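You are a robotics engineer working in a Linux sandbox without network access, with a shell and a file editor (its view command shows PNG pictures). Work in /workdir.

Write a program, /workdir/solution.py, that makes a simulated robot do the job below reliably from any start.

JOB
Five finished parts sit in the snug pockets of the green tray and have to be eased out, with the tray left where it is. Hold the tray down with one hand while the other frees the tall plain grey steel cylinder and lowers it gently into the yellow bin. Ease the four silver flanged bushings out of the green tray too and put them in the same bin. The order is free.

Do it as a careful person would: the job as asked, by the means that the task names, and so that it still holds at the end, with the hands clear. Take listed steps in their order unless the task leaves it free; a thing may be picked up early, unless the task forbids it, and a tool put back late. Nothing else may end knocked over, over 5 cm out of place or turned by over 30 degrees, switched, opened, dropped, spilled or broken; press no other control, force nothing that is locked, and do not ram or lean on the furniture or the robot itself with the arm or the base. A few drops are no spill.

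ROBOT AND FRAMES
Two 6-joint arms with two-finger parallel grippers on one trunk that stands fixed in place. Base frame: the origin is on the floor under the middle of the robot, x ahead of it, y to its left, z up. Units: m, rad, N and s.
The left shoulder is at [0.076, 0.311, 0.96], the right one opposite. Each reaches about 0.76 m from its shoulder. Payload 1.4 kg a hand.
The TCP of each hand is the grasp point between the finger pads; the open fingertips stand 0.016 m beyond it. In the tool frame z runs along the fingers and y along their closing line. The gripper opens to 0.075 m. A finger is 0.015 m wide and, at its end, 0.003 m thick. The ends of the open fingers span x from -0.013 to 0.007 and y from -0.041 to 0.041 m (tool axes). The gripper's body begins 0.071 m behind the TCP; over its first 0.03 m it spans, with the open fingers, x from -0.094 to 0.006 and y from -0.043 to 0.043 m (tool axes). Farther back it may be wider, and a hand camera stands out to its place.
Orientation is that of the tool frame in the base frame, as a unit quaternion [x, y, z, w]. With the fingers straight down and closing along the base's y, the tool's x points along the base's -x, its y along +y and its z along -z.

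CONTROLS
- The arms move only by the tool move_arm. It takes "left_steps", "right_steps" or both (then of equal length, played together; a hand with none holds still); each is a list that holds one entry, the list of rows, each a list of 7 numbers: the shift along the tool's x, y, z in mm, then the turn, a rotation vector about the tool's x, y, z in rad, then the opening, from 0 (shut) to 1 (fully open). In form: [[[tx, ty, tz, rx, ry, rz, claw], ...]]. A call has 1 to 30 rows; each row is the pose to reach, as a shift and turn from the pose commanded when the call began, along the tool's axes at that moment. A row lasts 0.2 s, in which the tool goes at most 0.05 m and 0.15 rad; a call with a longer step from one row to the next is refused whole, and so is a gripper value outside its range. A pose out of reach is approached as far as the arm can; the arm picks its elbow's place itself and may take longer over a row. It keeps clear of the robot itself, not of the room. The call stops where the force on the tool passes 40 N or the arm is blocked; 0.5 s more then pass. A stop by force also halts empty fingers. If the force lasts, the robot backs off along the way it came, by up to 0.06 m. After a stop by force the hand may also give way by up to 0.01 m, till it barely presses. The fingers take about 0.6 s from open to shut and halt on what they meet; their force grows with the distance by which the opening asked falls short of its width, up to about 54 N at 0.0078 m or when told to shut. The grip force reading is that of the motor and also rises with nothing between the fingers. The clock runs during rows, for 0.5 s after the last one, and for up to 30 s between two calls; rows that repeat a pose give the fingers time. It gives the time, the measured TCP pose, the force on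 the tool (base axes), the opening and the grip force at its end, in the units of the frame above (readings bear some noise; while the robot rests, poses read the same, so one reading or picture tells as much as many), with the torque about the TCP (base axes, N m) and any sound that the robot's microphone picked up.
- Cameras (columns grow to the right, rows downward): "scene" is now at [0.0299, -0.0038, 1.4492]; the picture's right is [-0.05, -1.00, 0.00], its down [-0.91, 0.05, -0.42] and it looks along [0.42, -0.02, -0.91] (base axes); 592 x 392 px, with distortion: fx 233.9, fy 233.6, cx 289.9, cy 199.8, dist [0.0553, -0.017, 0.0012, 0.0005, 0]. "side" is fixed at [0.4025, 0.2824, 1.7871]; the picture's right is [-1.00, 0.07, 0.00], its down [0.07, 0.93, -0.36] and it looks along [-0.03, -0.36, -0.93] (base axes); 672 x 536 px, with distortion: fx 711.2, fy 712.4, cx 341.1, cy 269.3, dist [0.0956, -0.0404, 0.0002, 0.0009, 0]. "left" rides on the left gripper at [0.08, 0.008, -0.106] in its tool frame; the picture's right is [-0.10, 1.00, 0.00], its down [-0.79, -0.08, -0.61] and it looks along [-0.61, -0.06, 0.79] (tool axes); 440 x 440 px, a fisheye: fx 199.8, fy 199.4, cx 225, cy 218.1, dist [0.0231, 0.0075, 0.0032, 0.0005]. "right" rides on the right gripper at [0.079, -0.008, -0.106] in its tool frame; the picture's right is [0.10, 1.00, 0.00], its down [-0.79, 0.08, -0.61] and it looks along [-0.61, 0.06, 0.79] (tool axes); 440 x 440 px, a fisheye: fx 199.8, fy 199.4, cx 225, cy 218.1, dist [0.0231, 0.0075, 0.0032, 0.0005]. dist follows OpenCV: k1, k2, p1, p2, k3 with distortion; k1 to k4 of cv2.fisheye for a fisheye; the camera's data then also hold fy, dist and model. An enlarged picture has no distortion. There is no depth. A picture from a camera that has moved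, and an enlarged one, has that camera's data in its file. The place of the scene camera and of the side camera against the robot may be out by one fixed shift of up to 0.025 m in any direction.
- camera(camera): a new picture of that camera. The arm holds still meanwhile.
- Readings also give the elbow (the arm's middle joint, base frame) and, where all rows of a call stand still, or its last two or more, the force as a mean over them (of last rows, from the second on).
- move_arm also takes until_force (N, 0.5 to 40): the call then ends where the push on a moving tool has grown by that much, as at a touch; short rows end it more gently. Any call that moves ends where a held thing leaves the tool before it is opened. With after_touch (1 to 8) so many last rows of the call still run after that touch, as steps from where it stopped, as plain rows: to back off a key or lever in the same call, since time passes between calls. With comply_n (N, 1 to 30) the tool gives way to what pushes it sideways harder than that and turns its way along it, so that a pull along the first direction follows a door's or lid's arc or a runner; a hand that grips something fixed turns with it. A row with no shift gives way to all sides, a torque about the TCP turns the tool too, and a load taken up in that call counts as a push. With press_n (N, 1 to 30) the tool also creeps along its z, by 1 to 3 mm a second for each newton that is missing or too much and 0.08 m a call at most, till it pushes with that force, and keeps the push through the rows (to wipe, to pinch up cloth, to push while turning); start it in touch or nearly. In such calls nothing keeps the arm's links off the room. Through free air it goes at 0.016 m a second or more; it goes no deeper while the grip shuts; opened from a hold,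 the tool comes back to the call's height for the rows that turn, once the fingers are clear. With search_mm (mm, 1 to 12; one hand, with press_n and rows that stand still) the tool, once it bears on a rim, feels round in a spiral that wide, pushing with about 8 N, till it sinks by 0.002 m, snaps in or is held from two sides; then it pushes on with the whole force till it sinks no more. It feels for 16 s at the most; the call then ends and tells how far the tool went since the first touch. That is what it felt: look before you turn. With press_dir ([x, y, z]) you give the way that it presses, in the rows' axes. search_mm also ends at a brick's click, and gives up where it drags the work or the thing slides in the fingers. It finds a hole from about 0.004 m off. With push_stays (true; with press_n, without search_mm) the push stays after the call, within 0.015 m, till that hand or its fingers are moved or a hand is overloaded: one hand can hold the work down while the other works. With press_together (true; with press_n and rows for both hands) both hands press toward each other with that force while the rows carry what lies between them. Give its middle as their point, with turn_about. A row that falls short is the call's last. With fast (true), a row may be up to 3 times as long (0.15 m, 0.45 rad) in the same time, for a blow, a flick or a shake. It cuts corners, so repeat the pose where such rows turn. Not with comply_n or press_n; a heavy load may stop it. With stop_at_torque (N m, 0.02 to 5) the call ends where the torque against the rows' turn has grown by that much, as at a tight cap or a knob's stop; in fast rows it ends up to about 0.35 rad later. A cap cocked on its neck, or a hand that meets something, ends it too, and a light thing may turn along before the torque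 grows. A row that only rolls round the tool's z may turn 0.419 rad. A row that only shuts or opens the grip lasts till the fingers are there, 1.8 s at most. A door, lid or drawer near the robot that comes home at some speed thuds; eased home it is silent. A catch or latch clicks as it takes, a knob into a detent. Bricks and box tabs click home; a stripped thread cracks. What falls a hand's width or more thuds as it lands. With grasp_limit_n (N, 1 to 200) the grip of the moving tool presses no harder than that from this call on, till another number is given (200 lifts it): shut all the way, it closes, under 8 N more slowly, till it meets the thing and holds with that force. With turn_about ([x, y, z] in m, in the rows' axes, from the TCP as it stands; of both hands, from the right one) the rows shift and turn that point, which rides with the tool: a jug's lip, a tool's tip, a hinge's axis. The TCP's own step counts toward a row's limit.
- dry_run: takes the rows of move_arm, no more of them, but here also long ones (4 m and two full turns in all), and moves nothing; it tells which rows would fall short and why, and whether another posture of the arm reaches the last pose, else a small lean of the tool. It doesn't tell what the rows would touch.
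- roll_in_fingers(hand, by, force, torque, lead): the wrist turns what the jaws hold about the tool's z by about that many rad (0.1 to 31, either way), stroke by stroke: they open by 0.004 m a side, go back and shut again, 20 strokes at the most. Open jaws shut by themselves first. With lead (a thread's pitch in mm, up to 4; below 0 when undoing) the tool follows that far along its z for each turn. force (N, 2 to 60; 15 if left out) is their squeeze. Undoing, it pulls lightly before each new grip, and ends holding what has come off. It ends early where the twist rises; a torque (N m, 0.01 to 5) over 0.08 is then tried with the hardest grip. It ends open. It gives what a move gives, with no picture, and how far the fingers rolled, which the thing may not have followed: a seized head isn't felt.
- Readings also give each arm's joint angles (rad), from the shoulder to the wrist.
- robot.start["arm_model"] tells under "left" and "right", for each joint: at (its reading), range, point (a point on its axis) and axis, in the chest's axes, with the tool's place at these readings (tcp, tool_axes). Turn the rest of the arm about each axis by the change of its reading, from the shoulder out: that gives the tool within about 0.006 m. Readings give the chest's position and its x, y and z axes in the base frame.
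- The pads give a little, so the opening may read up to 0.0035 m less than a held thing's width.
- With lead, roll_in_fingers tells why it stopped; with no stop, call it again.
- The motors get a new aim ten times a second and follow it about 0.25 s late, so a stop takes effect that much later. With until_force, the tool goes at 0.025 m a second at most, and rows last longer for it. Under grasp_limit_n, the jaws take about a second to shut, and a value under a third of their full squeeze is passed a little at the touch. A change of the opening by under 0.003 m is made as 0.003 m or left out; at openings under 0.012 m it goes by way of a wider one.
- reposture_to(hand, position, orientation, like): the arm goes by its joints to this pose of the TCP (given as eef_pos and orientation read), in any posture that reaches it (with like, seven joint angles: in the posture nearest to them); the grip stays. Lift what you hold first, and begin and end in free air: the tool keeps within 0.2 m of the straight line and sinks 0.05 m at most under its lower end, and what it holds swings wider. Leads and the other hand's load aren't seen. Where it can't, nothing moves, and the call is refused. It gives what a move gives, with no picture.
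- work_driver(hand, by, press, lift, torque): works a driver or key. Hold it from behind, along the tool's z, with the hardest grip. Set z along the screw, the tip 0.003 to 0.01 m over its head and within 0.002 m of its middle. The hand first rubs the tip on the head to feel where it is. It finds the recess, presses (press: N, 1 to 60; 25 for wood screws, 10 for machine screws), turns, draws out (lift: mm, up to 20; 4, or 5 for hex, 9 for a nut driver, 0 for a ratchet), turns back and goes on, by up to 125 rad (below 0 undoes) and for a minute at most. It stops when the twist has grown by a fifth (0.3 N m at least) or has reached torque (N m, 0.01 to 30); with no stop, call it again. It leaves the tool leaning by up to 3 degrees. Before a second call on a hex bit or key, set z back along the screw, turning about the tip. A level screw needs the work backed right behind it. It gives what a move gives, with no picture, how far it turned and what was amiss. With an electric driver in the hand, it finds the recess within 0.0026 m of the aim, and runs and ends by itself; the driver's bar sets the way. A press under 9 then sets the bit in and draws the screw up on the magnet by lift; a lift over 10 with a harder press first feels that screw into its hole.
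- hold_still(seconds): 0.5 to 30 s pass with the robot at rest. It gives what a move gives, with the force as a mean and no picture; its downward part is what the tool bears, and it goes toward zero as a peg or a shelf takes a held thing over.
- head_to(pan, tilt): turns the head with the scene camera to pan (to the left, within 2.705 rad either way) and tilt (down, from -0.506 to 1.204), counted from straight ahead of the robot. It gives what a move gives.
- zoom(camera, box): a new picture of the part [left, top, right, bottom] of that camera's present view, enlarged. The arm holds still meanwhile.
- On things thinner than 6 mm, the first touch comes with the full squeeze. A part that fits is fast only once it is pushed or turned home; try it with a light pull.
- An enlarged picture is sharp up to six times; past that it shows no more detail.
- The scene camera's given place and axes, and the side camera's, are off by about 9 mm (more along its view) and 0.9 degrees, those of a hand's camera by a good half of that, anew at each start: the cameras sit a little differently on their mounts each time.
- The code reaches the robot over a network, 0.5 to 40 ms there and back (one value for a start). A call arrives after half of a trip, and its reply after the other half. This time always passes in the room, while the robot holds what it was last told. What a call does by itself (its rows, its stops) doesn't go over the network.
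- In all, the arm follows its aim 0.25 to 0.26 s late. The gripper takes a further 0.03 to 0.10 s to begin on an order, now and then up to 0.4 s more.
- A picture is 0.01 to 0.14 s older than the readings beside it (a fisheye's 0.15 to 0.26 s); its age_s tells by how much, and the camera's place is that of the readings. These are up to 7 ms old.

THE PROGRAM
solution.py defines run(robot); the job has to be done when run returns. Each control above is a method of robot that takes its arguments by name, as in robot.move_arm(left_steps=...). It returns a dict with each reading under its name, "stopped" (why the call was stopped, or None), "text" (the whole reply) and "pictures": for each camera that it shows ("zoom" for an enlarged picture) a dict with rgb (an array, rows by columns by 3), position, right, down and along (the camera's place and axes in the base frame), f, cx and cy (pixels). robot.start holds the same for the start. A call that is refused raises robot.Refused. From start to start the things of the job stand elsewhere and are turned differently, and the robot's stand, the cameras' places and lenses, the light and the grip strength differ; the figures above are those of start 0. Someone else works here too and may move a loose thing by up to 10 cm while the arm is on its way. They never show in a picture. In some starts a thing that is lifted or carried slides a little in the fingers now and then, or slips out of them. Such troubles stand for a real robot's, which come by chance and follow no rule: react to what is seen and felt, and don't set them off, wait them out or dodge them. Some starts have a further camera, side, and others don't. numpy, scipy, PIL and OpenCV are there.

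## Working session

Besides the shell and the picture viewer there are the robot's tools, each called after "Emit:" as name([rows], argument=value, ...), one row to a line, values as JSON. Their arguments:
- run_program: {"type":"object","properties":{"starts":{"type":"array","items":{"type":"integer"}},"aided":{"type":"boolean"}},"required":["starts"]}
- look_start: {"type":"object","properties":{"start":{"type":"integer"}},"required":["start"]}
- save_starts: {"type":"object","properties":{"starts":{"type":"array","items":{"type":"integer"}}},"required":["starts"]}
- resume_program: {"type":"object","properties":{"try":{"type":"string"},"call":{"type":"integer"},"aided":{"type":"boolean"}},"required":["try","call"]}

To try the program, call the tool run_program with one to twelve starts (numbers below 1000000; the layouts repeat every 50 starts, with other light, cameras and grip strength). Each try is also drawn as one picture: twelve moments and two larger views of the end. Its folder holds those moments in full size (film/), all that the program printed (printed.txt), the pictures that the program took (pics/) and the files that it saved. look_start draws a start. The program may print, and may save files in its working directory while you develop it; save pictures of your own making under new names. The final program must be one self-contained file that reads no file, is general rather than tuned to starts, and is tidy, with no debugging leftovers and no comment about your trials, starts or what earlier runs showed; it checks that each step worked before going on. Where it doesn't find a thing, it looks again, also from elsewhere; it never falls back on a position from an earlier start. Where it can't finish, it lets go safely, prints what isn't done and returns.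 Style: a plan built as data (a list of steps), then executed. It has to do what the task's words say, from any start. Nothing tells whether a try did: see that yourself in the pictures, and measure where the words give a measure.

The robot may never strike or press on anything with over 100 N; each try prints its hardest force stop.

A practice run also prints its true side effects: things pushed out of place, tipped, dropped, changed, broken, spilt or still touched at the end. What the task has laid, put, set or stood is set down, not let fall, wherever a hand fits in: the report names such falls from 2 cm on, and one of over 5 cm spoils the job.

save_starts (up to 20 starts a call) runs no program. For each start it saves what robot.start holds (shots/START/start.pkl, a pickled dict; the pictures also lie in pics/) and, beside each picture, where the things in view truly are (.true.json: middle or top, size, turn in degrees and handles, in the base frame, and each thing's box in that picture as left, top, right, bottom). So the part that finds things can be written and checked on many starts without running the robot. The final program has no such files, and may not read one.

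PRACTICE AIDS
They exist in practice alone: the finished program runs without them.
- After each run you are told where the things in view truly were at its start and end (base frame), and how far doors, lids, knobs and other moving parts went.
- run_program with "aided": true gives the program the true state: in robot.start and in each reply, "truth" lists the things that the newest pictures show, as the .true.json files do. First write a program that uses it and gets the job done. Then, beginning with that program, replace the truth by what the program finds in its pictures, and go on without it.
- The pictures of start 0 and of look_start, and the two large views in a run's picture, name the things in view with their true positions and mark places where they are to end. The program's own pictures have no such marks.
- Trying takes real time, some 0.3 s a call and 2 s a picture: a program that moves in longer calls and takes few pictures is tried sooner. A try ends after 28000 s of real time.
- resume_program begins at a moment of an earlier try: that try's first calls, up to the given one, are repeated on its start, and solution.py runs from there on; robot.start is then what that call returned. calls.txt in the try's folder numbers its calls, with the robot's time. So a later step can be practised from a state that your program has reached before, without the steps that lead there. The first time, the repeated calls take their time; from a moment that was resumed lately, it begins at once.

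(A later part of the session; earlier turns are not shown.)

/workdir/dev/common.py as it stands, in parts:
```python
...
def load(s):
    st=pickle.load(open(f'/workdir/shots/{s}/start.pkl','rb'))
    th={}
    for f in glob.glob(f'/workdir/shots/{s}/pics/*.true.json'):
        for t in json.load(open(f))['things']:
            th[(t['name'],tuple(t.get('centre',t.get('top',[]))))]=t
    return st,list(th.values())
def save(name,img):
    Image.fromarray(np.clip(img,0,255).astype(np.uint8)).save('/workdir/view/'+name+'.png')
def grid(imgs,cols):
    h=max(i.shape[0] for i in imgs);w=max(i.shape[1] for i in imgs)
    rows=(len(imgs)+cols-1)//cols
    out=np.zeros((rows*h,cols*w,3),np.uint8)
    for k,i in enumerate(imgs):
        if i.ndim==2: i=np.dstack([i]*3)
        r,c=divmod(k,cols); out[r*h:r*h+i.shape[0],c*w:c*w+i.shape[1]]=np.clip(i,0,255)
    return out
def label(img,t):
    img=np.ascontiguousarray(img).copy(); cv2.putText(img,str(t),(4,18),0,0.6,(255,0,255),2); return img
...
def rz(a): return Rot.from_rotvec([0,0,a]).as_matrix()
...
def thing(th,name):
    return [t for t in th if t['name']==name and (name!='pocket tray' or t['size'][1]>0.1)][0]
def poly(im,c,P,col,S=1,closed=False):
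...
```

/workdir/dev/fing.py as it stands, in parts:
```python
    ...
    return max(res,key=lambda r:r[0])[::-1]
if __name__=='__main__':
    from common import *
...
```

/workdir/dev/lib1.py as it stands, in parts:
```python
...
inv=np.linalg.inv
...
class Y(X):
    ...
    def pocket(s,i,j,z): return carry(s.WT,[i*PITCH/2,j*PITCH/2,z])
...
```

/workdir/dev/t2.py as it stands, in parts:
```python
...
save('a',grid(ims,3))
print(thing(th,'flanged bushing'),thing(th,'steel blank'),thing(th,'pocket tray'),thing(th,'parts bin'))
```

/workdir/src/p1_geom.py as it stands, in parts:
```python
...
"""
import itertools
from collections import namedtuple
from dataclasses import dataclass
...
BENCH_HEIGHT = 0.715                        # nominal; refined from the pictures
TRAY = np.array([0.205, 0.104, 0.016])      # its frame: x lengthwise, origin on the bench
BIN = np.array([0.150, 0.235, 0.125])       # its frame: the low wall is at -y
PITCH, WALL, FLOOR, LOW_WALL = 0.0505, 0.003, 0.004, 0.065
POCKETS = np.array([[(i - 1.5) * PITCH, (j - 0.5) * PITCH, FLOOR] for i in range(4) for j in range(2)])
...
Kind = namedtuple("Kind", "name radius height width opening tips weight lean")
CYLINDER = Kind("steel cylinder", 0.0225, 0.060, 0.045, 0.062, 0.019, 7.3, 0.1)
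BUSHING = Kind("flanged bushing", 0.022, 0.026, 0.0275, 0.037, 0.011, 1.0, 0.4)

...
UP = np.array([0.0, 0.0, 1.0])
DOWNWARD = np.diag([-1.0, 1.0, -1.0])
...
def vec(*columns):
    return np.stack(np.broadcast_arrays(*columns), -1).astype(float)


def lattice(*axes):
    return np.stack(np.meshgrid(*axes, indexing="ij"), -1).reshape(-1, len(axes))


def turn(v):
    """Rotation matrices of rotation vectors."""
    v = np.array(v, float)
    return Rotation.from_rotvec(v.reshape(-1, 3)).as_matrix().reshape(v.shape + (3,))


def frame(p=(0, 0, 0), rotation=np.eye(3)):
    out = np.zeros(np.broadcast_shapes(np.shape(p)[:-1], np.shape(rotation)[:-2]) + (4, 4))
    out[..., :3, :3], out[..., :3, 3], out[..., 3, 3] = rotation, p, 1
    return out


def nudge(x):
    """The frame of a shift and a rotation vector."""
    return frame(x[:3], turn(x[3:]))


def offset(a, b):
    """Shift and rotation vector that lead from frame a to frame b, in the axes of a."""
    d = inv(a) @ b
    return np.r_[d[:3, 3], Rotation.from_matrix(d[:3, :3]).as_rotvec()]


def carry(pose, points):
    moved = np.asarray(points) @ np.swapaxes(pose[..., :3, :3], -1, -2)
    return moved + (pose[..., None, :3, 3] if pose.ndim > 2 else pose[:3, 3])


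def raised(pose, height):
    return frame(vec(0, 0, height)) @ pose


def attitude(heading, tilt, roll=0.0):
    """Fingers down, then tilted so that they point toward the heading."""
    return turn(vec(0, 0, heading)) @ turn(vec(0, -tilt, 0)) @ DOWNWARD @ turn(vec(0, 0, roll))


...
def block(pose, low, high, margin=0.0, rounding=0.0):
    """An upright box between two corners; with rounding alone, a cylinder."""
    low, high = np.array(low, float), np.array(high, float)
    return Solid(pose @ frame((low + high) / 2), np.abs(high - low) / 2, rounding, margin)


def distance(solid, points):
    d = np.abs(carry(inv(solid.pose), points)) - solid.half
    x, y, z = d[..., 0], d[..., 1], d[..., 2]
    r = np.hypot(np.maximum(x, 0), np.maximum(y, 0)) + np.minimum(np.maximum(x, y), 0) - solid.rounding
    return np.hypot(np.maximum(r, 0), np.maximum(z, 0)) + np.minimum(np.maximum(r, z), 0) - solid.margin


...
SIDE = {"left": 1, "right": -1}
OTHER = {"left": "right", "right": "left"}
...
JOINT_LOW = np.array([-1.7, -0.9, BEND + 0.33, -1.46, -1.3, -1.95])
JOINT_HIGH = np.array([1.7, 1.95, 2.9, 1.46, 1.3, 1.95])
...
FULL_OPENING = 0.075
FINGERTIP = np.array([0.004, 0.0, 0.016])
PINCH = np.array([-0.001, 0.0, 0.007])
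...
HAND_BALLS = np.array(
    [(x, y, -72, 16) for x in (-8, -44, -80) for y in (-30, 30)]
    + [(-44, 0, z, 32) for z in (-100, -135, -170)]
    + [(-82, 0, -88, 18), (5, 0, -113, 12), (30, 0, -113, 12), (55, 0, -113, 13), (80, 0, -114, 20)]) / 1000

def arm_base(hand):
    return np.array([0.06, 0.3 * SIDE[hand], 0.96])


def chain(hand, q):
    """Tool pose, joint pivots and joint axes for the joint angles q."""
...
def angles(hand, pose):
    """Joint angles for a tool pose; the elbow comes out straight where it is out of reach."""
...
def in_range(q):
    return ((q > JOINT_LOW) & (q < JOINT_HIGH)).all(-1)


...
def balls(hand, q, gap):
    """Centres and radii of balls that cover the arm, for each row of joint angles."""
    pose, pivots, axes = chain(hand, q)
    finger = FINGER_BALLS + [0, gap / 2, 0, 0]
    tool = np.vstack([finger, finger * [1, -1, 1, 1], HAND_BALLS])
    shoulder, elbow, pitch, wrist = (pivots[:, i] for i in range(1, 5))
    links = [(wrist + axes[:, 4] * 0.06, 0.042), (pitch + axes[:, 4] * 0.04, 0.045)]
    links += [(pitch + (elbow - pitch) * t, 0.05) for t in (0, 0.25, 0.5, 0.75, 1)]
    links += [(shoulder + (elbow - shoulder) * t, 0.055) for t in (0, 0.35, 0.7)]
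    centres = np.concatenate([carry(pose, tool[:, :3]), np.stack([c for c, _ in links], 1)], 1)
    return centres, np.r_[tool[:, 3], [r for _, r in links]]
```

View /workdir/view/a.png

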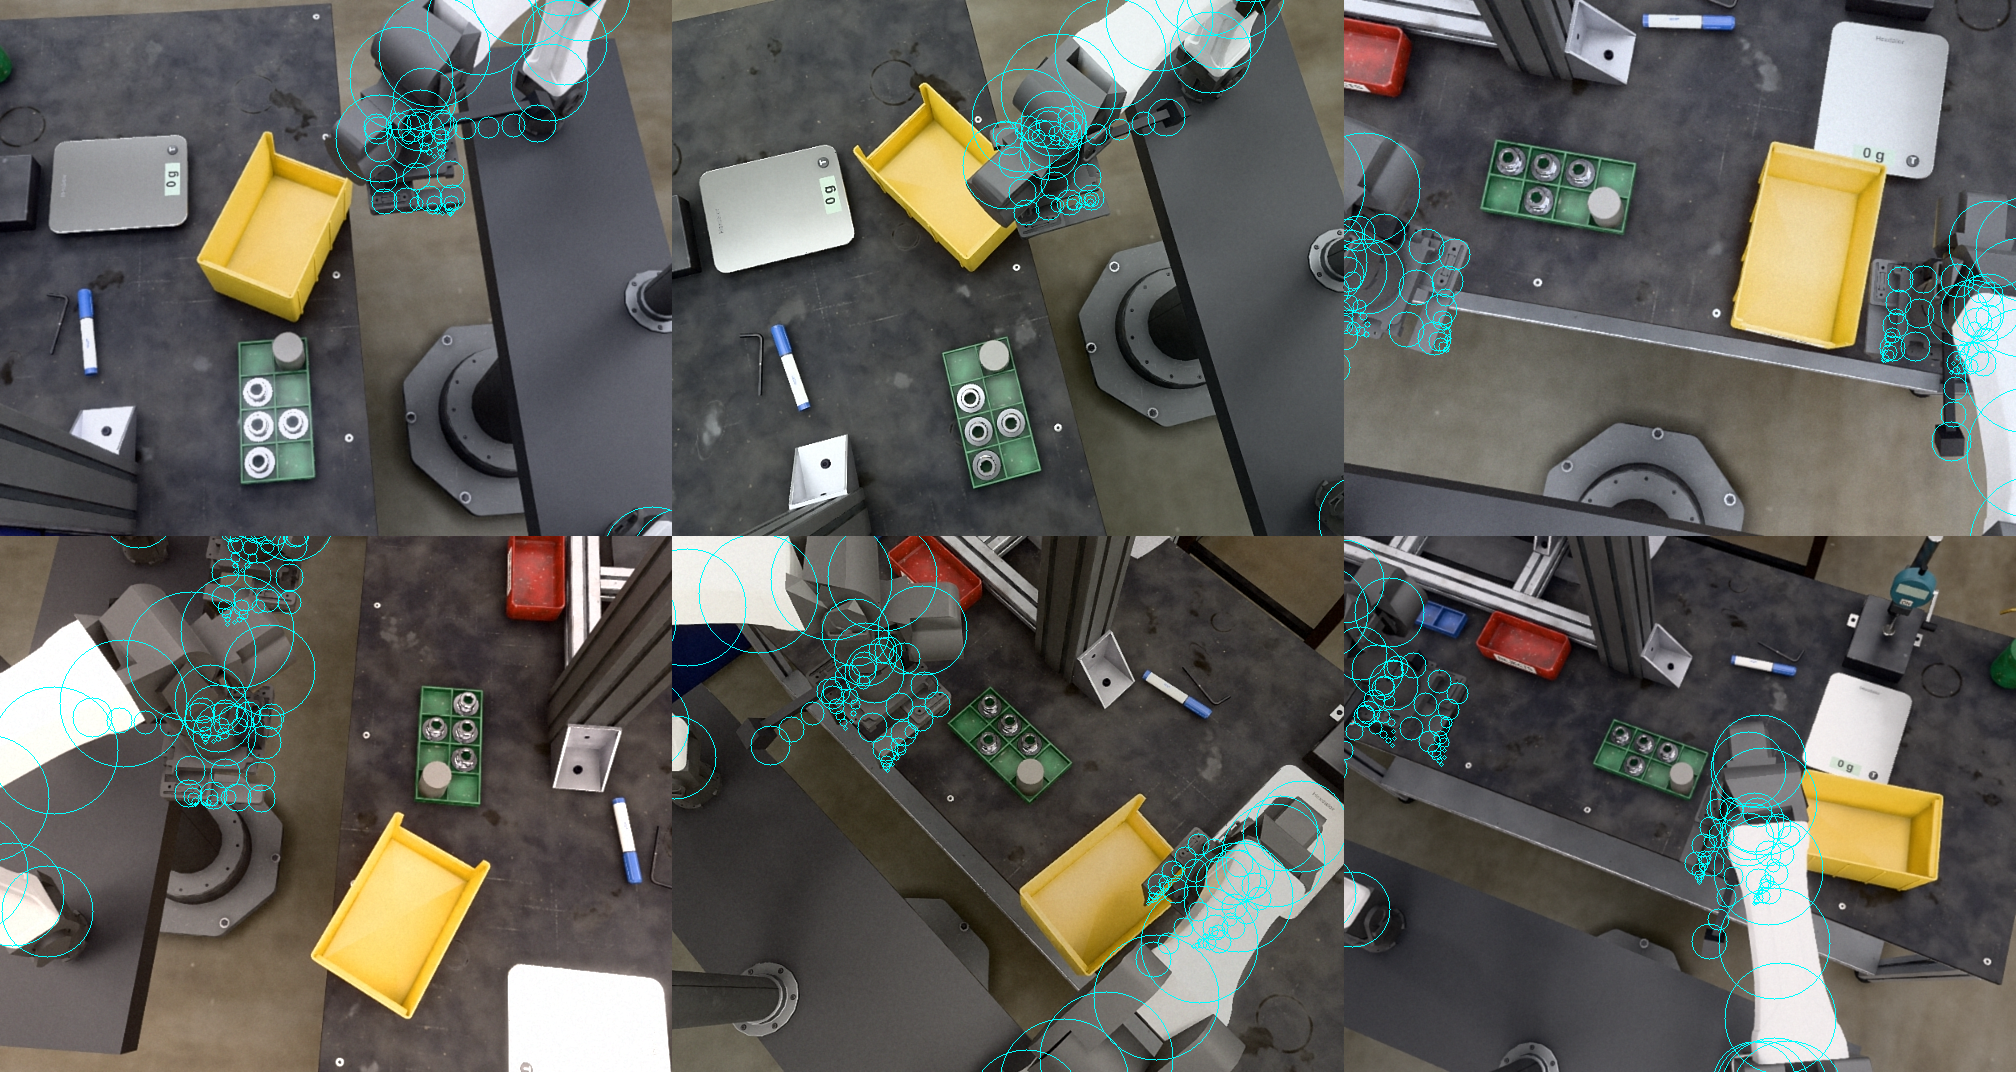

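```bash
cd /workdir/src; sed -i 's/links = \[(wrist + axes\[:, 4\] \* 0.06, 0.042), (pitch + axes\[:, 4\] \* 0.04, 0.045)\]/links = [(wrist + axes[:, 4] * 0.062, 0.045), (pitch + axes[:, 4] * 0.04, 0.05)]/' p1_geom.py
cat > p3_belief.py <<'E'
# ------------------------------------------------------------------ what the robot believes

@dataclass(eq=False)
class Part:
    kind: Kind
    on: str              # "tray", "bin", "bench", "hand" or "lost"
    spot: np.ndarray     # the point under its middle, in the frame of what it rests on
    lying: float = None  # the heading of its axis, if it lies on its side


class Belief:
    """One Kalman filter over the places of tray, bin and bench and the errors of arms and head."""

    ARM = [0.015] * 3 + [0.03] * 3 + [0.003] * 3      # joint offsets and a shift
    SPREAD = {"left": ARM, "right": ARM, "scene": [0.018] * 3 + [0.015] * 3,
              "tray": [0.3, 0.3, 1.0], "bin": [0.3, 0.3, 1.0], "bench": [0.005]}

    def __init__(self):
        ends = np.cumsum([len(s) for s in self.SPREAD.values()])
        self.slot = {name: slice(end - len(s), end) for (name, s), end in zip(self.SPREAD.items(), ends)}
        self.state = np.zeros(ends[-1])
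        self.cover = np.diag(np.concatenate(list(self.SPREAD.values())) ** 2)

    def of(self, name, state=None):
        return (self.state if state is None else state)[self.slot[name]]

    def thing(self, name, state=None):
        x, y, yaw = (0, 0, 0) if name == "bench" else self.of(name, state)
        return frame([x, y, BENCH_HEIGHT + self.of("bench", state)[0]], turn([0, 0, yaw]))

    def place(self, part):
        return carry(self.thing(part.on), part.spot)

    def tool(self, hand, q, state=None):
        error = self.of(hand, state)
        return frame(error[6:]) @ chain(hand, q + error[:6])[0]

    def joints(self, hand, pose):
        error = self.of(hand)
        return angles(hand, frame(-error[6:]) @ pose) - error[:6]

    def balls(self, hand, q, gap):
        error = self.of(hand)
        centres, radii = balls(hand, np.atleast_2d(q) + error[:6], gap)
        return centres + error[6:], radii

    def camera(self, picture, state=None):
        if picture.camera == "scene":
            return picture.pose @ nudge(self.of("scene", state))
        return self.tool(picture.camera, picture.joints, state) @ picture.mount

    def doubt(self, name, spread):
        self.cover[self.slot[name], self.slot[name]] += np.diag(np.square(spread))

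    def put(self, name, pose):
        """Forgets where a thing was and starts afresh from this pose."""
        self.of(name)[:] = pose[0, 3], pose[1, 3], np.arctan2(pose[1, 0], pose[0, 0])
        self.doubt(name, self.SPREAD[name])

    def learn(self, picture, name, sighting, gate=np.inf):
        """Takes in a thing's pose in a camera's frame, unless it is more surprising than the gate."""
        def miss(state):
            return offset(sighting.pose, inv(self.camera(picture, state)) @ self.thing(name, state))

        state = self.state
        for _ in range(2):
            here = miss(state)
            slope = np.array([miss(state + step) - here for step in np.eye(len(state)) * 1e-5]).T / 1e-5
            news = slope @ (state - self.state) - here
            weight = inv(slope @ self.cover @ slope.T + sighting.cover)
            gain = self.cover @ slope.T @ weight
            state = self.state + gain @ news
        if news @ weight @ news > gate:
            return False
        cover = self.cover - gain @ slope @ self.cover
        self.state, self.cover = state, (cover + cover.T) / 2
        return True


@dataclass
class Arm:
    joints: np.ndarray = None    # as read
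    gap: float = FULL_OPENING    # as read
    aim: np.ndarray = None       # the pose last commanded
    opening: float = FULL_OPENING
    mount: np.ndarray = None     # the camera in the tool's frame
    load: float = 0.0            # downward force on the fingers; below zero while they press
    part: Part = None
    foot: np.ndarray = None      # the frame under the held part, in the tool's frame
    stance: "Stance" = None      # where it last came down, till it has risen again


E
cat > p4_plan.py <<'E'
# ------------------------------------------------------------------ choosing poses and ways

class Setback(Exception):
    """A step did not work out."""


# A tool pose for work at a spot, both in the frame of a thing; the hand comes down from rise above it.
Stance = namedtuple("Stance", "cost hand thing spot pose rise tilt")
TILTS = np.radians([0, 10, 20, 30, 40, 48, 55])
RELAY_COST = 5.0
PLATFORM = block(frame(), (-0.2, -0.47, 0.82), (0.16, 0.47, 0.885))


def cheapest(stances, key):
    best = {}
    for stance in stances:
        if key(stance) not in best or stance.cost < best[key(stance)].cost:
            best[key(stance)] = stance
    return best


class Planner:
    """Finds stances and ways that the arms reach without touching anything."""

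    def __init__(self, belief, arms, parts):
        self.belief, self.arms, self.parts = belief, arms, parts
        self.fences = [PLATFORM]
        self.bench_spots = np.zeros((0, 3))

    def fence_off_background(self):
        """Keeps the arms out of the unsurveyed room behind the tray."""
        tray = self.belief.thing("tray")
        behind = -np.sign(carry(inv(tray), np.zeros(3))[1])
        toward_bin = np.sign((inv(tray) @ self.belief.thing("bin"))[0, 3])
        self.fences = [PLATFORM, block(tray, (-0.6 * toward_bin, 0.17 * behind, 0), (0.03 * toward_bin, 0.6 * behind, 1))]

    def solids(self, without=None, wall_margin=0.0):
        tray, box = self.belief.thing("tray"), self.belief.thing("bin")
        out = self.fences + [block(self.belief.thing("bench"), (-2, -2, -1), (2, 2, 0))]
        x, y, z = TRAY * [0.5, 0.5, 1]
        out += [block(tray, (i * PITCH - WALL / 2, -y, 0), (i * PITCH + WALL / 2, y, z), wall_margin) for i in range(-2, 3)]
        out += [block(tray, (-x, i * PITCH - WALL / 2, 0), (x, i * PITCH + WALL / 2, z), wall_margin) for i in range(-1, 2)]
        x, y, z = BIN * [0.5, 0.5, 1]
        walls = [((x - WALL, -y, 0), (x + WALL, y, z)), ((-x - WALL, -y, 0), (WALL - x, y, z)),
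                 ((-x, y - WALL, 0), (x, y + 0.01, z)), ((-x, -y, 0), (x, WALL - y, LOW_WALL))]
        out += [block(box, low, high, 0.006) for low, high in walls]
        for part in self.parts:
            if part is not without and part.on in ("tray", "bin", "bench"):
                radius = part.kind.radius if part.lying is None else np.hypot(part.kind.radius, part.kind.height / 2)
                height = part.kind.height if part.lying is None else 2 * part.kind.radius
                out.append(block(frame(self.belief.place(part)), (0, 0, 0), (0, 0, height), 0.002, radius))
        return out

    def room(self, hand, q, gap, solids, laden=False, other=True):
        """Clearance of each row of joint angles from each solid and, last, from the other arm."""
        centres, radii = self.belief.balls(hand, q, gap)
        radii = radii + 0.006 * (radii > 0.011)
        arm = self.arms[hand]
        if laden and arm.part:
            kind = arm.part.kind
            middle = carry(self.belief.tool(hand, np.atleast_2d(q)) @ arm.foot, [UP * kind.height / 2])
            centres, radii = np.concatenate([centres, middle], 1), np.r_[radii, np.hypot(kind.radius, kind.height / 2)]
        gaps = [(distance(solid, centres) - radii).min(1) for solid in solids]
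        if other:
            partner = self.arms[OTHER[hand]]
            gaps.append(self.apart(centres, radii, *self.belief.balls(OTHER[hand], partner.joints, partner.gap)))
        return np.array(gaps).T

    @staticmethod
    def apart(centres, radii, other_centres, other_radii):
        between = cdist(centres.reshape(-1, 3), other_centres.reshape(-1, 3)) - np.tile(other_radii, len(other_centres))
        return (between.min(1).reshape(centres.shape[:2]) - radii).min(1) - 0.006

    def descent(self, stance, count=4):
        """Joint angles from above a stance down to it."""
        pose = self.belief.thing(stance.thing) @ stance.pose
        return self.belief.joints(stance.hand, raised(pose, np.linspace(stance.rise, 0, count)))

    def rank(self, hand, thing, spots, poses, tilts, costs, rise, gap, solids, other):
        """The stances among these that the hand can come down to, best first."""
        world = self.belief.thing(thing) @ poses
        q = np.array([self.belief.joints(hand, raised(world, h)) for h in np.linspace(0, rise, 2 + int(rise / 0.06))])
        keep = np.flatnonzero(in_range(q).all(0))
        strain = np.exp(-np.minimum(q - JOINT_LOW, JOINT_HIGH - q).min(0).clip(0) / 0.15).sum(1)
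        costs = costs + strain + 0.3 * q[0, :, 4] ** 2 + 0.1 * q[0, :, 5] ** 2
        room = np.full((len(keep), 1), np.inf)
        for level in q:
            if len(keep):
                room = np.minimum(room, self.room(hand, level[keep], gap, solids, other=other))
                keep, room = keep[room.min(1) > 0], room[room.min(1) > 0]
        costs[keep] += np.exp(-room / 0.006).sum(1)
        return [Stance(costs[i], hand, thing, spots[i], poses[i], rise, tilts[i]) for i in keep[np.argsort(costs[keep])]]

    def bearing(self, hand, thing, spots):
        """Heading from the arm's base to each spot, in the thing's frame."""
        away = spots - carry(inv(self.belief.thing(thing)), arm_base(hand))
        return np.arctan2(away[..., 1], away[..., 0])

    @staticmethod
    def grip(part, heading, tilt):
        """The tool's pose over the point on which a part rests."""
        tips = part.kind.tips if part.lying is None else 0.008
        axes = attitude(heading, tilt)
        return frame(vec(0, 0, tips + 0.009 * np.cos(tilt) + 0.008 * np.sin(tilt)) - axes @ PINCH, axes)

    def grips(self, hand, part, thing, spots, other=False):
        """Stances in which a hand grips the part at one of these spots of the tray or the bench."""
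        spots = np.atleast_2d(spots)
        headings = np.radians(np.arange(-105, 106, 15)) if part.lying is None else [part.lying, part.lying + np.pi]
        index, heading, tilt = lattice(range(len(spots)), headings, TILTS).T
        spots = spots[index.astype(int)]
        if part.lying is None:
            heading = heading + self.bearing(hand, thing, spots)
        gap = part.kind.opening if thing == "tray" else FULL_OPENING
        poses = frame(spots) @ self.grip(part, heading, tilt)
        return self.rank(hand, thing, spots, poses, tilt, 1.5 * tilt ** 2, 0.065, gap, self.solids(part), other)

    def bin_stances(self, hand, part, tilts=TILTS, other=False):
        """Stances that stand the part on a free spot of the bin's floor, leaning it a little if need be."""
        x, y = BIN[:2] / 2 - WALL - part.kind.radius - 0.014
        spots = lattice(np.linspace(-x, x, 5), np.linspace(-y, y, 10), [FLOOR])
        for inside in self.parts:
            if inside.on == "bin":
                spots = spots[norm(spots - inside.spot, axis=1) > inside.kind.radius + part.kind.radius + 0.007]
        leans = np.array([-1, -0.5, 0, 0.5, 1]) * part.kind.lean
        index, heading, tilt, lean = lattice(range(len(spots)), np.radians(np.arange(0, 360, 15)), tilts, leans).T
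        spots = spots[index.astype(int)]
        bearing = self.bearing(hand, "bin", spots)
        leaning = frame(spots + vec(0, 0, part.kind.radius * np.abs(np.sin(lean))),
                        turn(vec(np.sin(bearing), -np.cos(bearing), 0) * lean[:, None]))
        costs = 2.5 * np.abs(lean) / part.kind.lean - 8 * norm(spots[:, :2], axis=1) + 0.7
        return self.rank(hand, "bin", spots, leaning @ self.grip(part, heading, tilt), tilt, costs,
                         BIN[2] + 0.02, part.kind.opening, self.solids(part), other)

    def holds(self, hand):
        """Stances in which the shut fingertips stand in an empty pocket."""
        taken = [part.spot for part in self.parts if part.on == "tray"]
        spots = POCKETS[cdist(POCKETS, taken).min(1) > 0.04]
        index, heading, tilt, roll = lattice(range(len(spots)), np.radians(np.arange(-75, 76, 15)),
                                             np.radians([0, 15, 25, 35, 45, 55]), np.radians([-80, -40, 0, 40, 80])).T
        spots = spots[index.astype(int)]
        heading = heading + self.bearing(hand, "tray", spots)
        axes = attitude(heading, tilt, roll)
        ahead = vec(np.cos(heading), np.sin(heading), 0) * 0.006 * np.tan(tilt)[:, None]
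        poses = frame(spots + ahead - axes @ FINGERTIP, axes)
        return self.rank(hand, "tray", spots, poses, tilt, 1.5 * tilt ** 2, 0.06, 0.0, self.solids(wall_margin=0.005), False)

    def hold_beside(self, grip, holds):
        """The best of these holds that leaves room for the gripping hand, or None."""
        hand = OTHER[grip.hand]
        q = self.belief.joints(hand, self.belief.thing("tray") @ np.array([hold.pose for hold in holds]))
        room = self.apart(*self.belief.balls(hand, q, 0.0), *self.belief.balls(grip.hand, self.descent(grip, 2), 0.06)) - 0.012
        costs = np.where(room > 0, [hold.cost for hold in holds] + 2 * np.exp(-np.abs(room) / 0.012), np.inf)
        return holds[costs.argmin()]._replace(cost=costs.min()) if np.isfinite(costs.min()) else None

    def destinations(self, part):
        """For each hand and tilt of grip, where to take the part: to the bin, or first to the bench."""
        def grasp(stance):
            return stance.hand, stance.tilt

        direct = cheapest([s for hand in SIDE for s in self.bin_stances(hand, part)], grasp)
        on_bench = [s for hand in SIDE for s in self.grips(hand, part, "bench", self.bench_spots)]
        onward = cheapest([s._replace(cost=s.cost + direct[grasp(s)].cost) for s in on_bench if grasp(s) in direct],
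                          lambda s: tuple(s.spot))
        relays = [s._replace(cost=s.cost + onward[tuple(s.spot)].cost + RELAY_COST)
                  for s in on_bench if tuple(s.spot) in onward]
        return cheapest([*direct.values(), *relays], grasp)

    def route(self, part):
        """The best hold on the tray (None for a part on the bench), grip and destination."""
        goals = self.destinations(part)
        options = []
        for hand in SIDE:
            grips = [g for g in self.grips(hand, part, part.on, part.spot) if (hand, g.tilt) in goals]
            grips.sort(key=lambda g: g.cost + goals[hand, g.tilt].cost)
            holds = self.holds(OTHER[hand])[:400] if grips and part.on == "tray" else []
            if holds and self.arms[OTHER[hand]].load < 0:
                holds.append(self.arms[OTHER[hand]].stance._replace(cost=holds[0].cost - 1.5))
            for grip in grips[:20]:
                hold, goal = self.hold_beside(grip, holds) if holds else None, goals[hand, grip.tilt]
                if hold or part.on != "tray":
                    options.append((grip.cost + goal.cost + (hold.cost if hold else 0), hold, grip, goal))
        if not options:
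            raise Setback(f"no hand can take the {part.kind.name} from the {part.on} toward the bin")
        return min(options, key=lambda option: option[0])[1:]

    def way(self, hand, goal):
        """Corners of a way through free air to these joint angles."""
        arm, solids = self.arms[hand], self.solids()
        ends = np.array([arm.joints, goal])
        end_room = self.room(hand, ends, arm.gap, solids, laden=True)
        lever = np.array([0.5, 0.5, 0.35, 0.24, 0.17, 0.08])
        dice = np.random.default_rng(0)

        def free(q, margin):
            gone = cdist(q * lever, ends * lever)[..., None]
            needed = np.minimum(margin, (end_room - 0.003 + 0.12 * gone).min(1))
            return (self.room(hand, q, arm.gap, solids, laden=True) > needed).all(1)

        for margin, count in ((0.03, 150), (0.02, 400), (0.008, 800)):
            q = ends[0] + dice.random((count, 1)).round(0) * (ends[1] - ends[0])
            q = q + dice.random((count, 1)) * dice.normal([0, -0.3, 0.2, 0, 0, 0], 0.35, (count, 6))
            nodes = np.vstack([ends, q[in_range(q) & free(q, margin)]])
            lengths = cdist(nodes * lever, nodes * lever) + 0.04
            checked = set()
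            for _ in range(count):
                before = dijkstra(lengths, indices=1, return_predecessors=True)[1]
                if before[0] < 0:
                    break
                trail = [0]
                while trail[-1] != 1:
                    trail.append(before[trail[-1]])
                for a, b in itertools.pairwise(trail):
                    if (a, b) not in checked and not free(np.linspace(nodes[a], nodes[b], int(lengths[a, b] / 0.01)), margin).all():
                        lengths[a, b] = lengths[b, a] = 0
                        break
                    checked.add((a, b))
                else:
                    return nodes[trail[1:]]
        raise Setback(f"the {hand} arm finds no free way")


E
cd ../dev; cat > t3.py <<'E'
from common import *
import sys,time
for f in('p1_geom','p3_belief','p4_plan'): exec(open(f'../src/{f}.py').read())
def world(s):
    st,th=load(s); B=Belief(); t=thing(th,'pocket tray'); b=thing(th,'parts bin')
    B.put('tray',frame(t['centre'],rz(np.radians(t['yaw'])))); B.put('bin',frame(b['centre'],rz(np.radians(b['yaw']))))
    parts=[Part(k,'tray',np.array([i*PITCH/2,j*PITCH/2,FLOOR])) for k,i,j in((CYLINDER,3,-1),(BUSHING,1,1),(BUSHING,-1,-1),(BUSHING,-1,1),(BUSHING,-3,1))]
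    arms={h:Arm(joints=angles(h,frame([.22,.42*k,1.02],rz(.6*k)@DOWNWARD))) for h,k in SIDE.items()}
    P=Planner(B,arms,parts); P.fence_off_background()
    sp=carry(B.thing('tray'),lattice(np.arange(-.1,.35,.03),np.arange(-.085,.13,.03),[0]))
    ok=(distance(block(B.thing('tray'),-TRAY/2,TRAY/2),sp)>0.033)&(distance(block(B.thing('bin'),-BIN/2,BIN/2),sp)>0.04)
    P.bench_spots=sp[ok]
    return B,P,parts,arms
if __name__=='__main__':
  for s in eval(sys.argv[1]):
    try: B,P,parts,arms=world(s)
    except IndexError: print(s,'no truth'); continue
    t0=time.time(); out=[]
    for p in parts:
        txt=''
        try:
          while p.on!='bin':
            hold,grip,goal=P.route(p)
            for a in arms.values(): a.load=0
            if hold:
                same=arms[hold.hand].stance is not None and arms[hold.hand].stance.pose is hold.pose
                arms[hold.hand].load=-5; arms[hold.hand].stance=hold; txt+='=' if same else 'h%d'%np.degrees(hold.tilt+.001)
            arms[grip.hand].stance=None
            txt+='%s%d(%.0f)'%(grip.hand[0].upper(),np.degrees(grip.tilt+.001),goal.cost)
            p.on=goal.thing;p.spot=goal.spot
        except Setback as e: txt+='FAIL'; p.on='lost'
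        out.append(txt)
    print(s,' | '.join(out),'%.0fs'%(time.time()-t0),flush=True)
E
export OMP_NUM_THREADS=1 OPENBLAS_NUM_THREADS=1; timeout 560 python t3.py "range(0,50,2)" > o1.txt 2>&1 & timeout 560 python t3.py "range(1,50,2)" > o2.txt 2>&1; wait; sort -n o1.txt o2.txt
```

```text
0 FAIL | h35R30(1) | h25R48(2) | FAIL | FAIL 5s
1 h25R20(1) | =R20(4) | FAIL | FAIL | FAIL 6s
2 h25R20(2) | =R20(3) | FAIL | FAIL | FAIL 4s
3 h25R30(1) | =R30(4) | FAIL | FAIL | FAIL 4s
4 h25R40(2) | =R55(5) | FAIL | FAIL | FAIL 2s
5 h25R20(1) | =R40(3) | FAIL | FAIL | FAIL 3s
6 h25R30(1) | FAIL | FAIL | FAIL | FAIL 5s
7 h25R20(1) | =R30(3) | FAIL | FAIL | FAIL 4s
8 h25R20(1) | =R30(5) | FAIL | FAIL | FAIL 4s
9 h25R20(1) | =R40(3) | FAIL | FAIL | FAIL 3s
10 h25R48(4) | FAIL | FAIL | FAIL | FAIL 6s
11 h25R20(1) | =R20(4) | FAIL | FAIL | FAIL 5s
12 h15R48(2) | h45L30(3) | =L30(3) | FAIL | FAIL 3s
13 h25R40(2) | FAIL | FAIL | FAIL | FAIL 5s
14 h25R30(2) | FAIL | FAIL | FAIL | FAIL 5s
15 h25R20(2) | =R30(3) | FAIL | FAIL | FAIL 3s
16 h25R48(1) | FAIL | FAIL | FAIL | FAIL 4s
17 h25R10(1) | =R20(1) | FAIL | FAIL | FAIL 4s
18 h25R30(2) | FAIL | FAIL | FAIL | FAIL 5s
19 FAIL | h35R40(1) | h35R48(3) | FAIL | FAIL 3s
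20 h25R20(2) | =R30(3) | FAIL | FAIL | FAIL 4s
21 h25R30(2) | =R40(3) | FAIL | FAIL | FAIL 3s
22 h25R30(2) | FAIL | FAIL | FAIL | FAIL 5s
23 FAIL | FAIL | h25R55(1) | FAIL | h45L10(1) 8s
24 h25R20(2) | =R20(3) | FAIL | FAIL | FAIL 4s
25 h25R20(2) | =R20(3) | FAIL | FAIL | FAIL 4s
26 FAIL | h35R40(1) | h25R48(4) | FAIL | FAIL 6s
27 h25R40(2) | FAIL | FAIL | FAIL | FAIL 5s
28 h25R10(1) | =R30(2) | FAIL | h35R40(4) | FAIL 5s
29 h25R20(1) | =R20(4) | h25L0(5) | FAIL | FAIL 5s
30 h25R40(2) | h25R48(4) | FAIL | FAIL | FAIL 4s
31 h25R10(2) | =R30(2) | FAIL | FAIL | FAIL 4s
32 h25R20(2) | =R20(3) | FAIL | FAIL | FAIL 4s
33 h45R55(2) | =R30(1) | =R48(4) | FAIL | FAIL 4s
34 h25R55(5) | FAIL | FAIL | h45L10(1) | =L20(1) 5s
35 h25R20(1) | =R40(3) | FAIL | FAIL | FAIL 3s
36 h25R20(2) | =R20(2) | FAIL | FAIL | FAIL 3s
37 h25R20(2) | FAIL | FAIL | FAIL | FAIL 5s
38 h25R40(2) | FAIL | FAIL | FAIL | FAIL 5s
39 h25R20(2) | =R30(4) | FAIL | FAIL | FAIL 4s
40 h25R30(1) | h45L30(2) | =L10(5) | FAIL | FAIL 4s
41 h25R20(2) | =R40(4) | FAIL | FAIL | FAIL 4s
42 h25R20(2) | =R30(4) | FAIL | FAIL | FAIL 3s
43 h25R30(2) | FAIL | FAIL | FAIL | FAIL 5s
44 h15R48(5) | FAIL | FAIL | FAIL | FAIL 4s
45 h25R30(2) | FAIL | FAIL | FAIL | FAIL 6s
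46 h25R30(2) | =R40(6) | FAIL | FAIL | FAIL 3s
47 h25R10(2) | =R20(1) | FAIL | FAIL | FAIL 3s
48 h25R30(2) | FAIL | FAIL | FAIL | FAIL 4s
49 h25R40(2) | =R48(4) | FAIL | FAIL | FAIL 3s
```

```bash
cd /workdir/dev; sed -i 's/P.bench_spots=sp\[ok\]/P.bench_spots=sp[ok]*[1,1,0]/' t3.py
cat > par.sh <<'E'
export OMP_NUM_THREADS=1 OPENBLAS_NUM_THREADS=1; timeout 560 python $1 "range(0,50,2)" > o1.txt 2>&1 & timeout 560 python $1 "range(1,50,2)" > o2.txt 2>&1; wait; sort -n -s o1.txt o2.txt
E
bash par.sh t3.py
```

```text
0 FAIL | h35R30(1) | h25R48(2) | FAIL | h25L10(7)R20(1) 6s
1 h25R20(1) | =R20(4) | h35L10(10)R10(4) | FAIL | FAIL 8s
2 h25R20(2) | =R20(3) | FAIL | FAIL | FAIL 6s
3 h25R30(1) | =R30(4) | h35L20(9)R10(3) | FAIL | FAIL 7s
4 h25R40(2) | =R55(5) | FAIL | FAIL | FAIL 3s
5 h25R20(1) | =R40(3) | FAIL | FAIL | FAIL 5s
6 h25R30(1) | =R40(11)R20(4) | h35L20(11)R20(4) | FAIL | FAIL 6s
7 h25R20(1) | =R30(3) | FAIL | FAIL | FAIL 6s
8 h25R20(1) | =R30(5) | h35L10(8)R0(3) | FAIL | FAIL 7s
9 h25R20(1) | =R40(3) | FAIL | FAIL | FAIL 4s
10 h25R48(4) | h45L20(10)R48(3) | h45L10(10)R30(4) | FAIL | FAIL 6s
11 h25R20(1) | =R20(4) | h35L10(10)R10(4) | FAIL | FAIL 7s
12 h15R48(2) | h45L30(3) | =L30(3) | FAIL | FAIL 4s
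13 h25R40(2) | h45L10(7)R20(1) | FAIL | FAIL | FAIL 5s
14 h25R30(2) | =R40(8)R0(1) | h35L10(8)R20(2) | FAIL | FAIL 8s
15 h25R20(2) | =R30(3) | h35L20(10)R0(4) | h35L20(10)R0(4) | FAIL 7s
16 h25R48(1) | FAIL | FAIL | FAIL | FAIL 5s
17 h25R10(1) | =R20(1) | h35L20(10)R20(4) | FAIL | FAIL 7s
18 h25R30(2) | =R48(9)R10(2) | FAIL | FAIL | FAIL 6s
19 FAIL | h35R40(1) | h35R48(3) | =R48(9)R20(2) | FAIL 4s
20 h25R20(2) | =R30(3) | h35L10(10)R0(4) | FAIL | FAIL 6s
21 h25R30(2) | =R40(3) | FAIL | FAIL | FAIL 3s
22 h25R30(2) | =R48(8)R10(2) | h35L20(11)R30(4) | FAIL | FAIL 6s
23 FAIL | FAIL | h25R55(1) | FAIL | h45L10(1) 7s
24 h25R20(2) | =R20(3) | FAIL | FAIL | FAIL 6s
25 h25R20(2) | =R20(3) | FAIL | FAIL | FAIL 5s
26 FAIL | h35R40(1) | h25R48(4) | h25L30(8)R20(2) | FAIL 7s
27 h25R40(2) | h45L20(8)R20(2) | FAIL | FAIL | FAIL 5s
28 h25R10(1) | =R30(2) | h35L10(9)R20(3) | FAIL | FAIL 7s
29 h25R20(1) | =R20(4) | h25L0(5) | FAIL | FAIL 6s
30 h25R40(2) | h25R48(4) | FAIL | FAIL | FAIL 4s
31 h25R10(2) | =R30(2) | h35L10(9)R20(3) | FAIL | FAIL 7s
32 h25R20(2) | =R20(3) | FAIL | FAIL | FAIL 6s
33 h45R55(2) | =R30(1) | =R48(4) | h45L20(13)R0(6) | FAIL 5s
34 h25R55(5) | FAIL | FAIL | h45L10(1) | =L20(1) 8s
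35 h25R20(1) | =R40(3) | FAIL | FAIL | FAIL 5s
36 h25R20(2) | =R20(2) | FAIL | FAIL | FAIL 5s
37 h25R20(2) | =R40(11)R10(5) | FAIL | FAIL | FAIL 7s
38 h25R40(2) | h45L20(7)R10(1) | h35L20(8)R20(2) | FAIL | FAIL 6s
39 h25R20(2) | =R30(4) | FAIL | FAIL | FAIL 5s
40 h25R30(1) | h45L30(2) | =L10(5) | FAIL | FAIL 6s
41 h25R20(2) | =R40(4) | h35L10(9)R10(3) | h35L20(10)R20(4) | FAIL 6s
42 h25R20(2) | =R30(4) | h25L40(8)R10(2) | FAIL | FAIL 5s
43 h25R30(2) | =R48(8)R10(2) | h35L20(8)R20(2) | FAIL | FAIL 6s
44 h15R48(5) | h45L10(11)R48(4) | FAIL | FAIL | FAIL 6s
45 h25R30(2) | =R48(8)R0(1) | h35L10(7)R20(2) | FAIL | FAIL 10s
46 h25R30(2) | =R40(6) | h35L30(10)R10(3) | FAIL | FAIL 4s
47 h25R10(2) | =R20(1) | FAIL | FAIL | FAIL 4s
48 h25R30(2) | =R40(8)R10(2) | FAIL | FAIL | FAIL 6s
49 h25R40(2) | =R48(4) | h35L20(11)R10(5) | FAIL | FAIL 4s
```

```bash
cd /workdir/dev; python - <<'E'
import re
s=open('t3.py').read()
s=s.replace("txt+='FAIL'; p.on='lost'","txt+='FAIL'+str([(len(P.grips(h,p,p.on,p.spot)),len(P.bin_stances(h,p)),len(P.holds(OTHER[h]))) for h in SIDE]); p.on='lost'")
open('t3.py','w').write(s)
E
python t3.py "[0,1,2,4,16,19,21,23,34]"
```

```text
0 FAIL[(9, 0, 46), (0, 86, 215)] | h35R30(1) | h25R48(2) | FAIL[(79, 0, 224), (15, 24, 599)] | h25L10(7)R20(1) 8s
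1 h25R20(1) | =R20(4) | h35L10(10)R10(4) | FAIL[(84, 0, 748), (30, 0, 875)] | FAIL[(89, 0, 830), (21, 0, 1027)] 9s
2 h25R20(2) | =R20(3) | FAIL[(91, 0, 466), (36, 0, 668)] | FAIL[(84, 0, 560), (21, 0, 838)] | FAIL[(89, 0, 613), (16, 0, 982)] 7s
4 h25R40(2) | =R55(5) | FAIL[(83, 0, 45), (3, 0, 537)] | FAIL[(44, 0, 45), (0, 0, 701)] | FAIL[(51, 0, 45), (0, 0, 803)] 4s
16 h25R48(1) | FAIL[(77, 0, 28), (3, 0, 503)] | FAIL[(91, 0, 28), (3, 0, 640)] | FAIL[(84, 0, 28), (0, 0, 810)] | FAIL[(88, 0, 28), (0, 0, 957)] 8s
19 FAIL[(2, 0, 20), (0, 70, 170)] | h35R40(1) | h35R48(3) | =R48(9)R20(2) | FAIL[(35, 0, 95), (2, 0, 436)] 5s
21 h25R30(2) | =R40(3) | FAIL[(91, 0, 55), (13, 0, 487)] | FAIL[(80, 0, 75), (6, 0, 654)] | FAIL[(86, 0, 79), (0, 0, 789)] 4s
23 FAIL[(8, 83, 0), (0, 73, 199)] | FAIL[(56, 280, 1), (0, 233, 295)] | h25R55(1) | FAIL[(79, 246, 1), (0, 199, 566)] | h45L10(1) 12s
34 h25R55(5) | FAIL[(57, 106, 1), (0, 7, 257)] | FAIL[(10, 106, 1), (0, 7, 355)] | h45L10(1) | =L20(1) 10s
```

```bash
cd /workdir/src; python - <<'E'
s=open('p1_geom.py').read()
s=s.replace('0.062, 0.019, 7.3, 0.1)','0.060, 0.030, 7.3, 0.1)').replace('0.011, 1.0, 0.4)','0.011, 1.0, 0.45)')
s=s.replace("(5, 0, -113, 12), (30, 0, -113, 12), (55, 0, -113, 13), (80, 0, -114, 20)]","(10, 2, -113, 11), (35, 4, -113, 11), (58, 6, -113, 11), (80, 8, -114, 15)]")
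s=s.replace("finger * [1, -1, 1, 1], HAND_BALLS])","finger * [1, -1, 1, 1], HAND_BALLS * [1, SIDE[hand], 1, 1]])")
open('p1_geom.py','w').write(s)
s=open('p4_plan.py').read()
s=s.replace("TILTS = np.radians([0, 10, 20, 30, 40, 48, 55])","TILTS = np.radians([-20, -10, 0, 10, 20, 30, 40, 48, 55])")
s=s.replace("block(box, low, high, 0.006)","block(box, low, high)")
a=s.index("    def bin_stances"); b=s.index("    def holds")
s=s[:a]+'''    def bin_stances(self, hand, part, other=False):
        """Stances over the free spots of the bin's floor, some of them leaning sideways."""
        x, y = BIN[:2] / 2 - WALL - 0.037
        spots = lattice(np.linspace(-x, x, 5), np.linspace(-y, y, 10), [FLOOR])
        for inside in self.parts:
            if inside.on == "bin":
                spots = spots[norm(spots - inside.spot, axis=1) > SPACING - 0.002]
        sideways = [0] if part.kind is CYLINDER else [-0.36, -0.18, 0, 0.18, 0.36]
        index, heading, tilt, lean = lattice(range(len(spots)), np.radians(np.arange(0, 360, 15)), TILTS, sideways).T
        spots = spots[index.astype(int)]
        poses = frame(spots + vec(0, 0, 0.02 * np.abs(lean))) @ self.grip(part, heading, tilt, lean)
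        return self.rank(hand, "bin", spots, poses, tilt, 0 * tilt, BIN[2] + 0.02, part.kind.opening, self.solids(part), other)

    def packing_costs(self, stances, count):
        """For each spot, how much harder it gets to place this many more parts once it is taken."""
        best = list(cheapest(stances, lambda s: tuple(s.spot)).values())
        spots, costs = np.array([s.spot for s in best]), np.array([s.cost + lean_cost(s, max(s.tilt, 0)) for s in best])
        clash = cdist(spots, spots) < SPACING
        sets = np.zeros((1, 0), int)
        for _ in range(count):
            row, more = np.nonzero(~clash[sets].any(1) & (np.arange(len(spots)) > sets.max(1, initial=-1)[:, None]))
            sets = np.c_[sets[row], more] if len(row) else sets
        totals = costs[sets].sum(1) - costs[sets].sum(1).min()

        @functools.cache
        def cost(spot):
            return totals[~(norm(spots - spot, axis=1) < SPACING)[sets].any(1)].min(initial=12.0)

        return cost

    def bin_goals(self, part, hands=tuple(SIDE), other=False):
        """For each hand and tilt of grip, the best stance in the bin."""
        stances = [s for hand in hands for s in self.bin_stances(hand, part, other)]
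        waiting = [p for p in self.parts if p is not part and p.on != "bin"]
        later = [s for hand in SIDE for s in self.bin_stances(hand, Part(BUSHING, "hand", None))] if waiting else []
        packing = self.packing_costs(later, len(waiting)) if later else lambda spot: 0
        goals = {}
        for hand, tilt in itertools.product(hands, TILTS):
            fitting = [s for s in stances if s.hand == hand and lean_of(s, tilt) < part.kind.lean]
            costs = [s.cost + lean_cost(s, tilt) + packing(tuple(s.spot)) for s in fitting]
            if fitting:
                goals[hand, tilt] = fitting[np.argmin(costs)]._replace(cost=min(costs))
        return goals

'''+s[b:]
s=s.replace('''    def grip(part, heading, tilt):''','''    def grip(part, heading, tilt, lean=0.0):''')
s=s.replace('''        axes = attitude(heading, tilt)
        return frame(vec(0, 0, tips''','''        axes = turn(vec(np.cos(heading) * lean, np.sin(heading) * lean, 0)) @ attitude(heading, tilt)
        return frame(vec(0, 0, tips''')
s=s.replace("direct = cheapest([s for hand in SIDE for s in self.bin_stances(hand, part)], grasp)","direct = self.bin_goals(part)")
s=s.replace('''RELAY_COST = 5.0
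''','''RELAY_COST = 5.0
SPACING = 0.051
''').replace('''class Planner:''','''def lean_of(stance, tilt):
    """How far a part that was gripped at this tilt leans in the stance."""
    return math.hypot(stance.tilt - tilt, stance.pose[2, 1])


def lean_cost(stance, tilt):
    return 12 * lean_of(stance, tilt) ** 2


class Planner:''')
s=s.replace("np.radians(np.arange(-105, 106, 15)) if","np.radians(np.arange(-110, 111, 10)) if")
open('p4_plan.py','w').write(s)
s=open('p1_geom.py').read().replace("import itertools\n","import functools\nimport itertools\nimport math\n")
open('p1_geom.py','w').write(s)
E
cd ../dev; time python t3.py "[0,1,2,4,16,19,21,23,34]"
```

```text
0 h25R10(1) | =R48(2) | h25R48(2) | =R48(3) | h25L10(8)R10(2) 12s
1 h25R10(1) | =R48(2) | h35L10(7)R10(2) | h35L10(7)R10(1) | h25L10(7)R20(2) 26s
2 h25R20(1) | =R30(2) | h35L10(8)R10(2) | h35R48(3) | h25L10(7)R10(1) 16s
4 h25R40(2) | h45L40(4) | =L10(9)R20(3) | h35L20(9)R20(3) | h35L20(9)R40(4) 10s
16 h25R48(4) | h45L10(3) | =L48(3) | =L10(8)R20(2) | h35L10(8)R48(3) 8s
19 h45R55(1) | =R40(1) | =R55(9)R20(1) | h45R48(8)R20(4) | h35L30(8)R30(5) 9s
21 h25R30(2) | =R48(2) | h25R48(3) | h45L20(3) | =L20(9)R30(2) 8s
23 FAIL[(50, 156, 0), (0, 161, 204)] | h25R55(2) | h25R55(2) | h45L20(1) | =L20(1) 14s
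34 h25R55(2) | FAIL[(112, 416, 1), (0, 69, 264)] | FAIL[(25, 416, 1), (0, 69, 366)] | h45L20(1) | =L10(1) 21s
real	2m5.103s
user	2m3.746s
sys	0m1.403s
```

```bash
cd /workdir/dev; cat > t4.py <<'E'
from t3 import *
ims=[]
for s in (19,23,33,34,12,44):
    st,th=load(s); print(s,thing(th,'pocket tray')['centre'],thing(th,'pocket tray')['yaw'],thing(th,'parts bin')['centre'],thing(th,'parts bin')['yaw'])
    ims.append(label(st['pictures']['side']['rgb'],s))
save('a',cv2.resize(grid(ims,3),None,fx=.75,fy=.75))
E
python t4.py
```

```text
19 [0.57, 0.048, 0.723] -90.0 [0.537, -0.205, 0.777] -10.0
23 [0.52, 0.206, 0.723] -90.0 [0.477, -0.003, 0.777] -97.0
33 [0.52, 0.079, 0.723] -90.0 [0.438, -0.132, 0.777] -97.0
34 [0.252, 0.413, 0.723] -45.0 [0.487, 0.066, 0.777] -158.0
12 [0.302, 0.363, 0.723] -45.0 [0.506, 0.064, 0.777] -45.0
44 [0.293, 0.372, 0.723] -45.0 [0.528, 0.049, 0.777] 17.0
```

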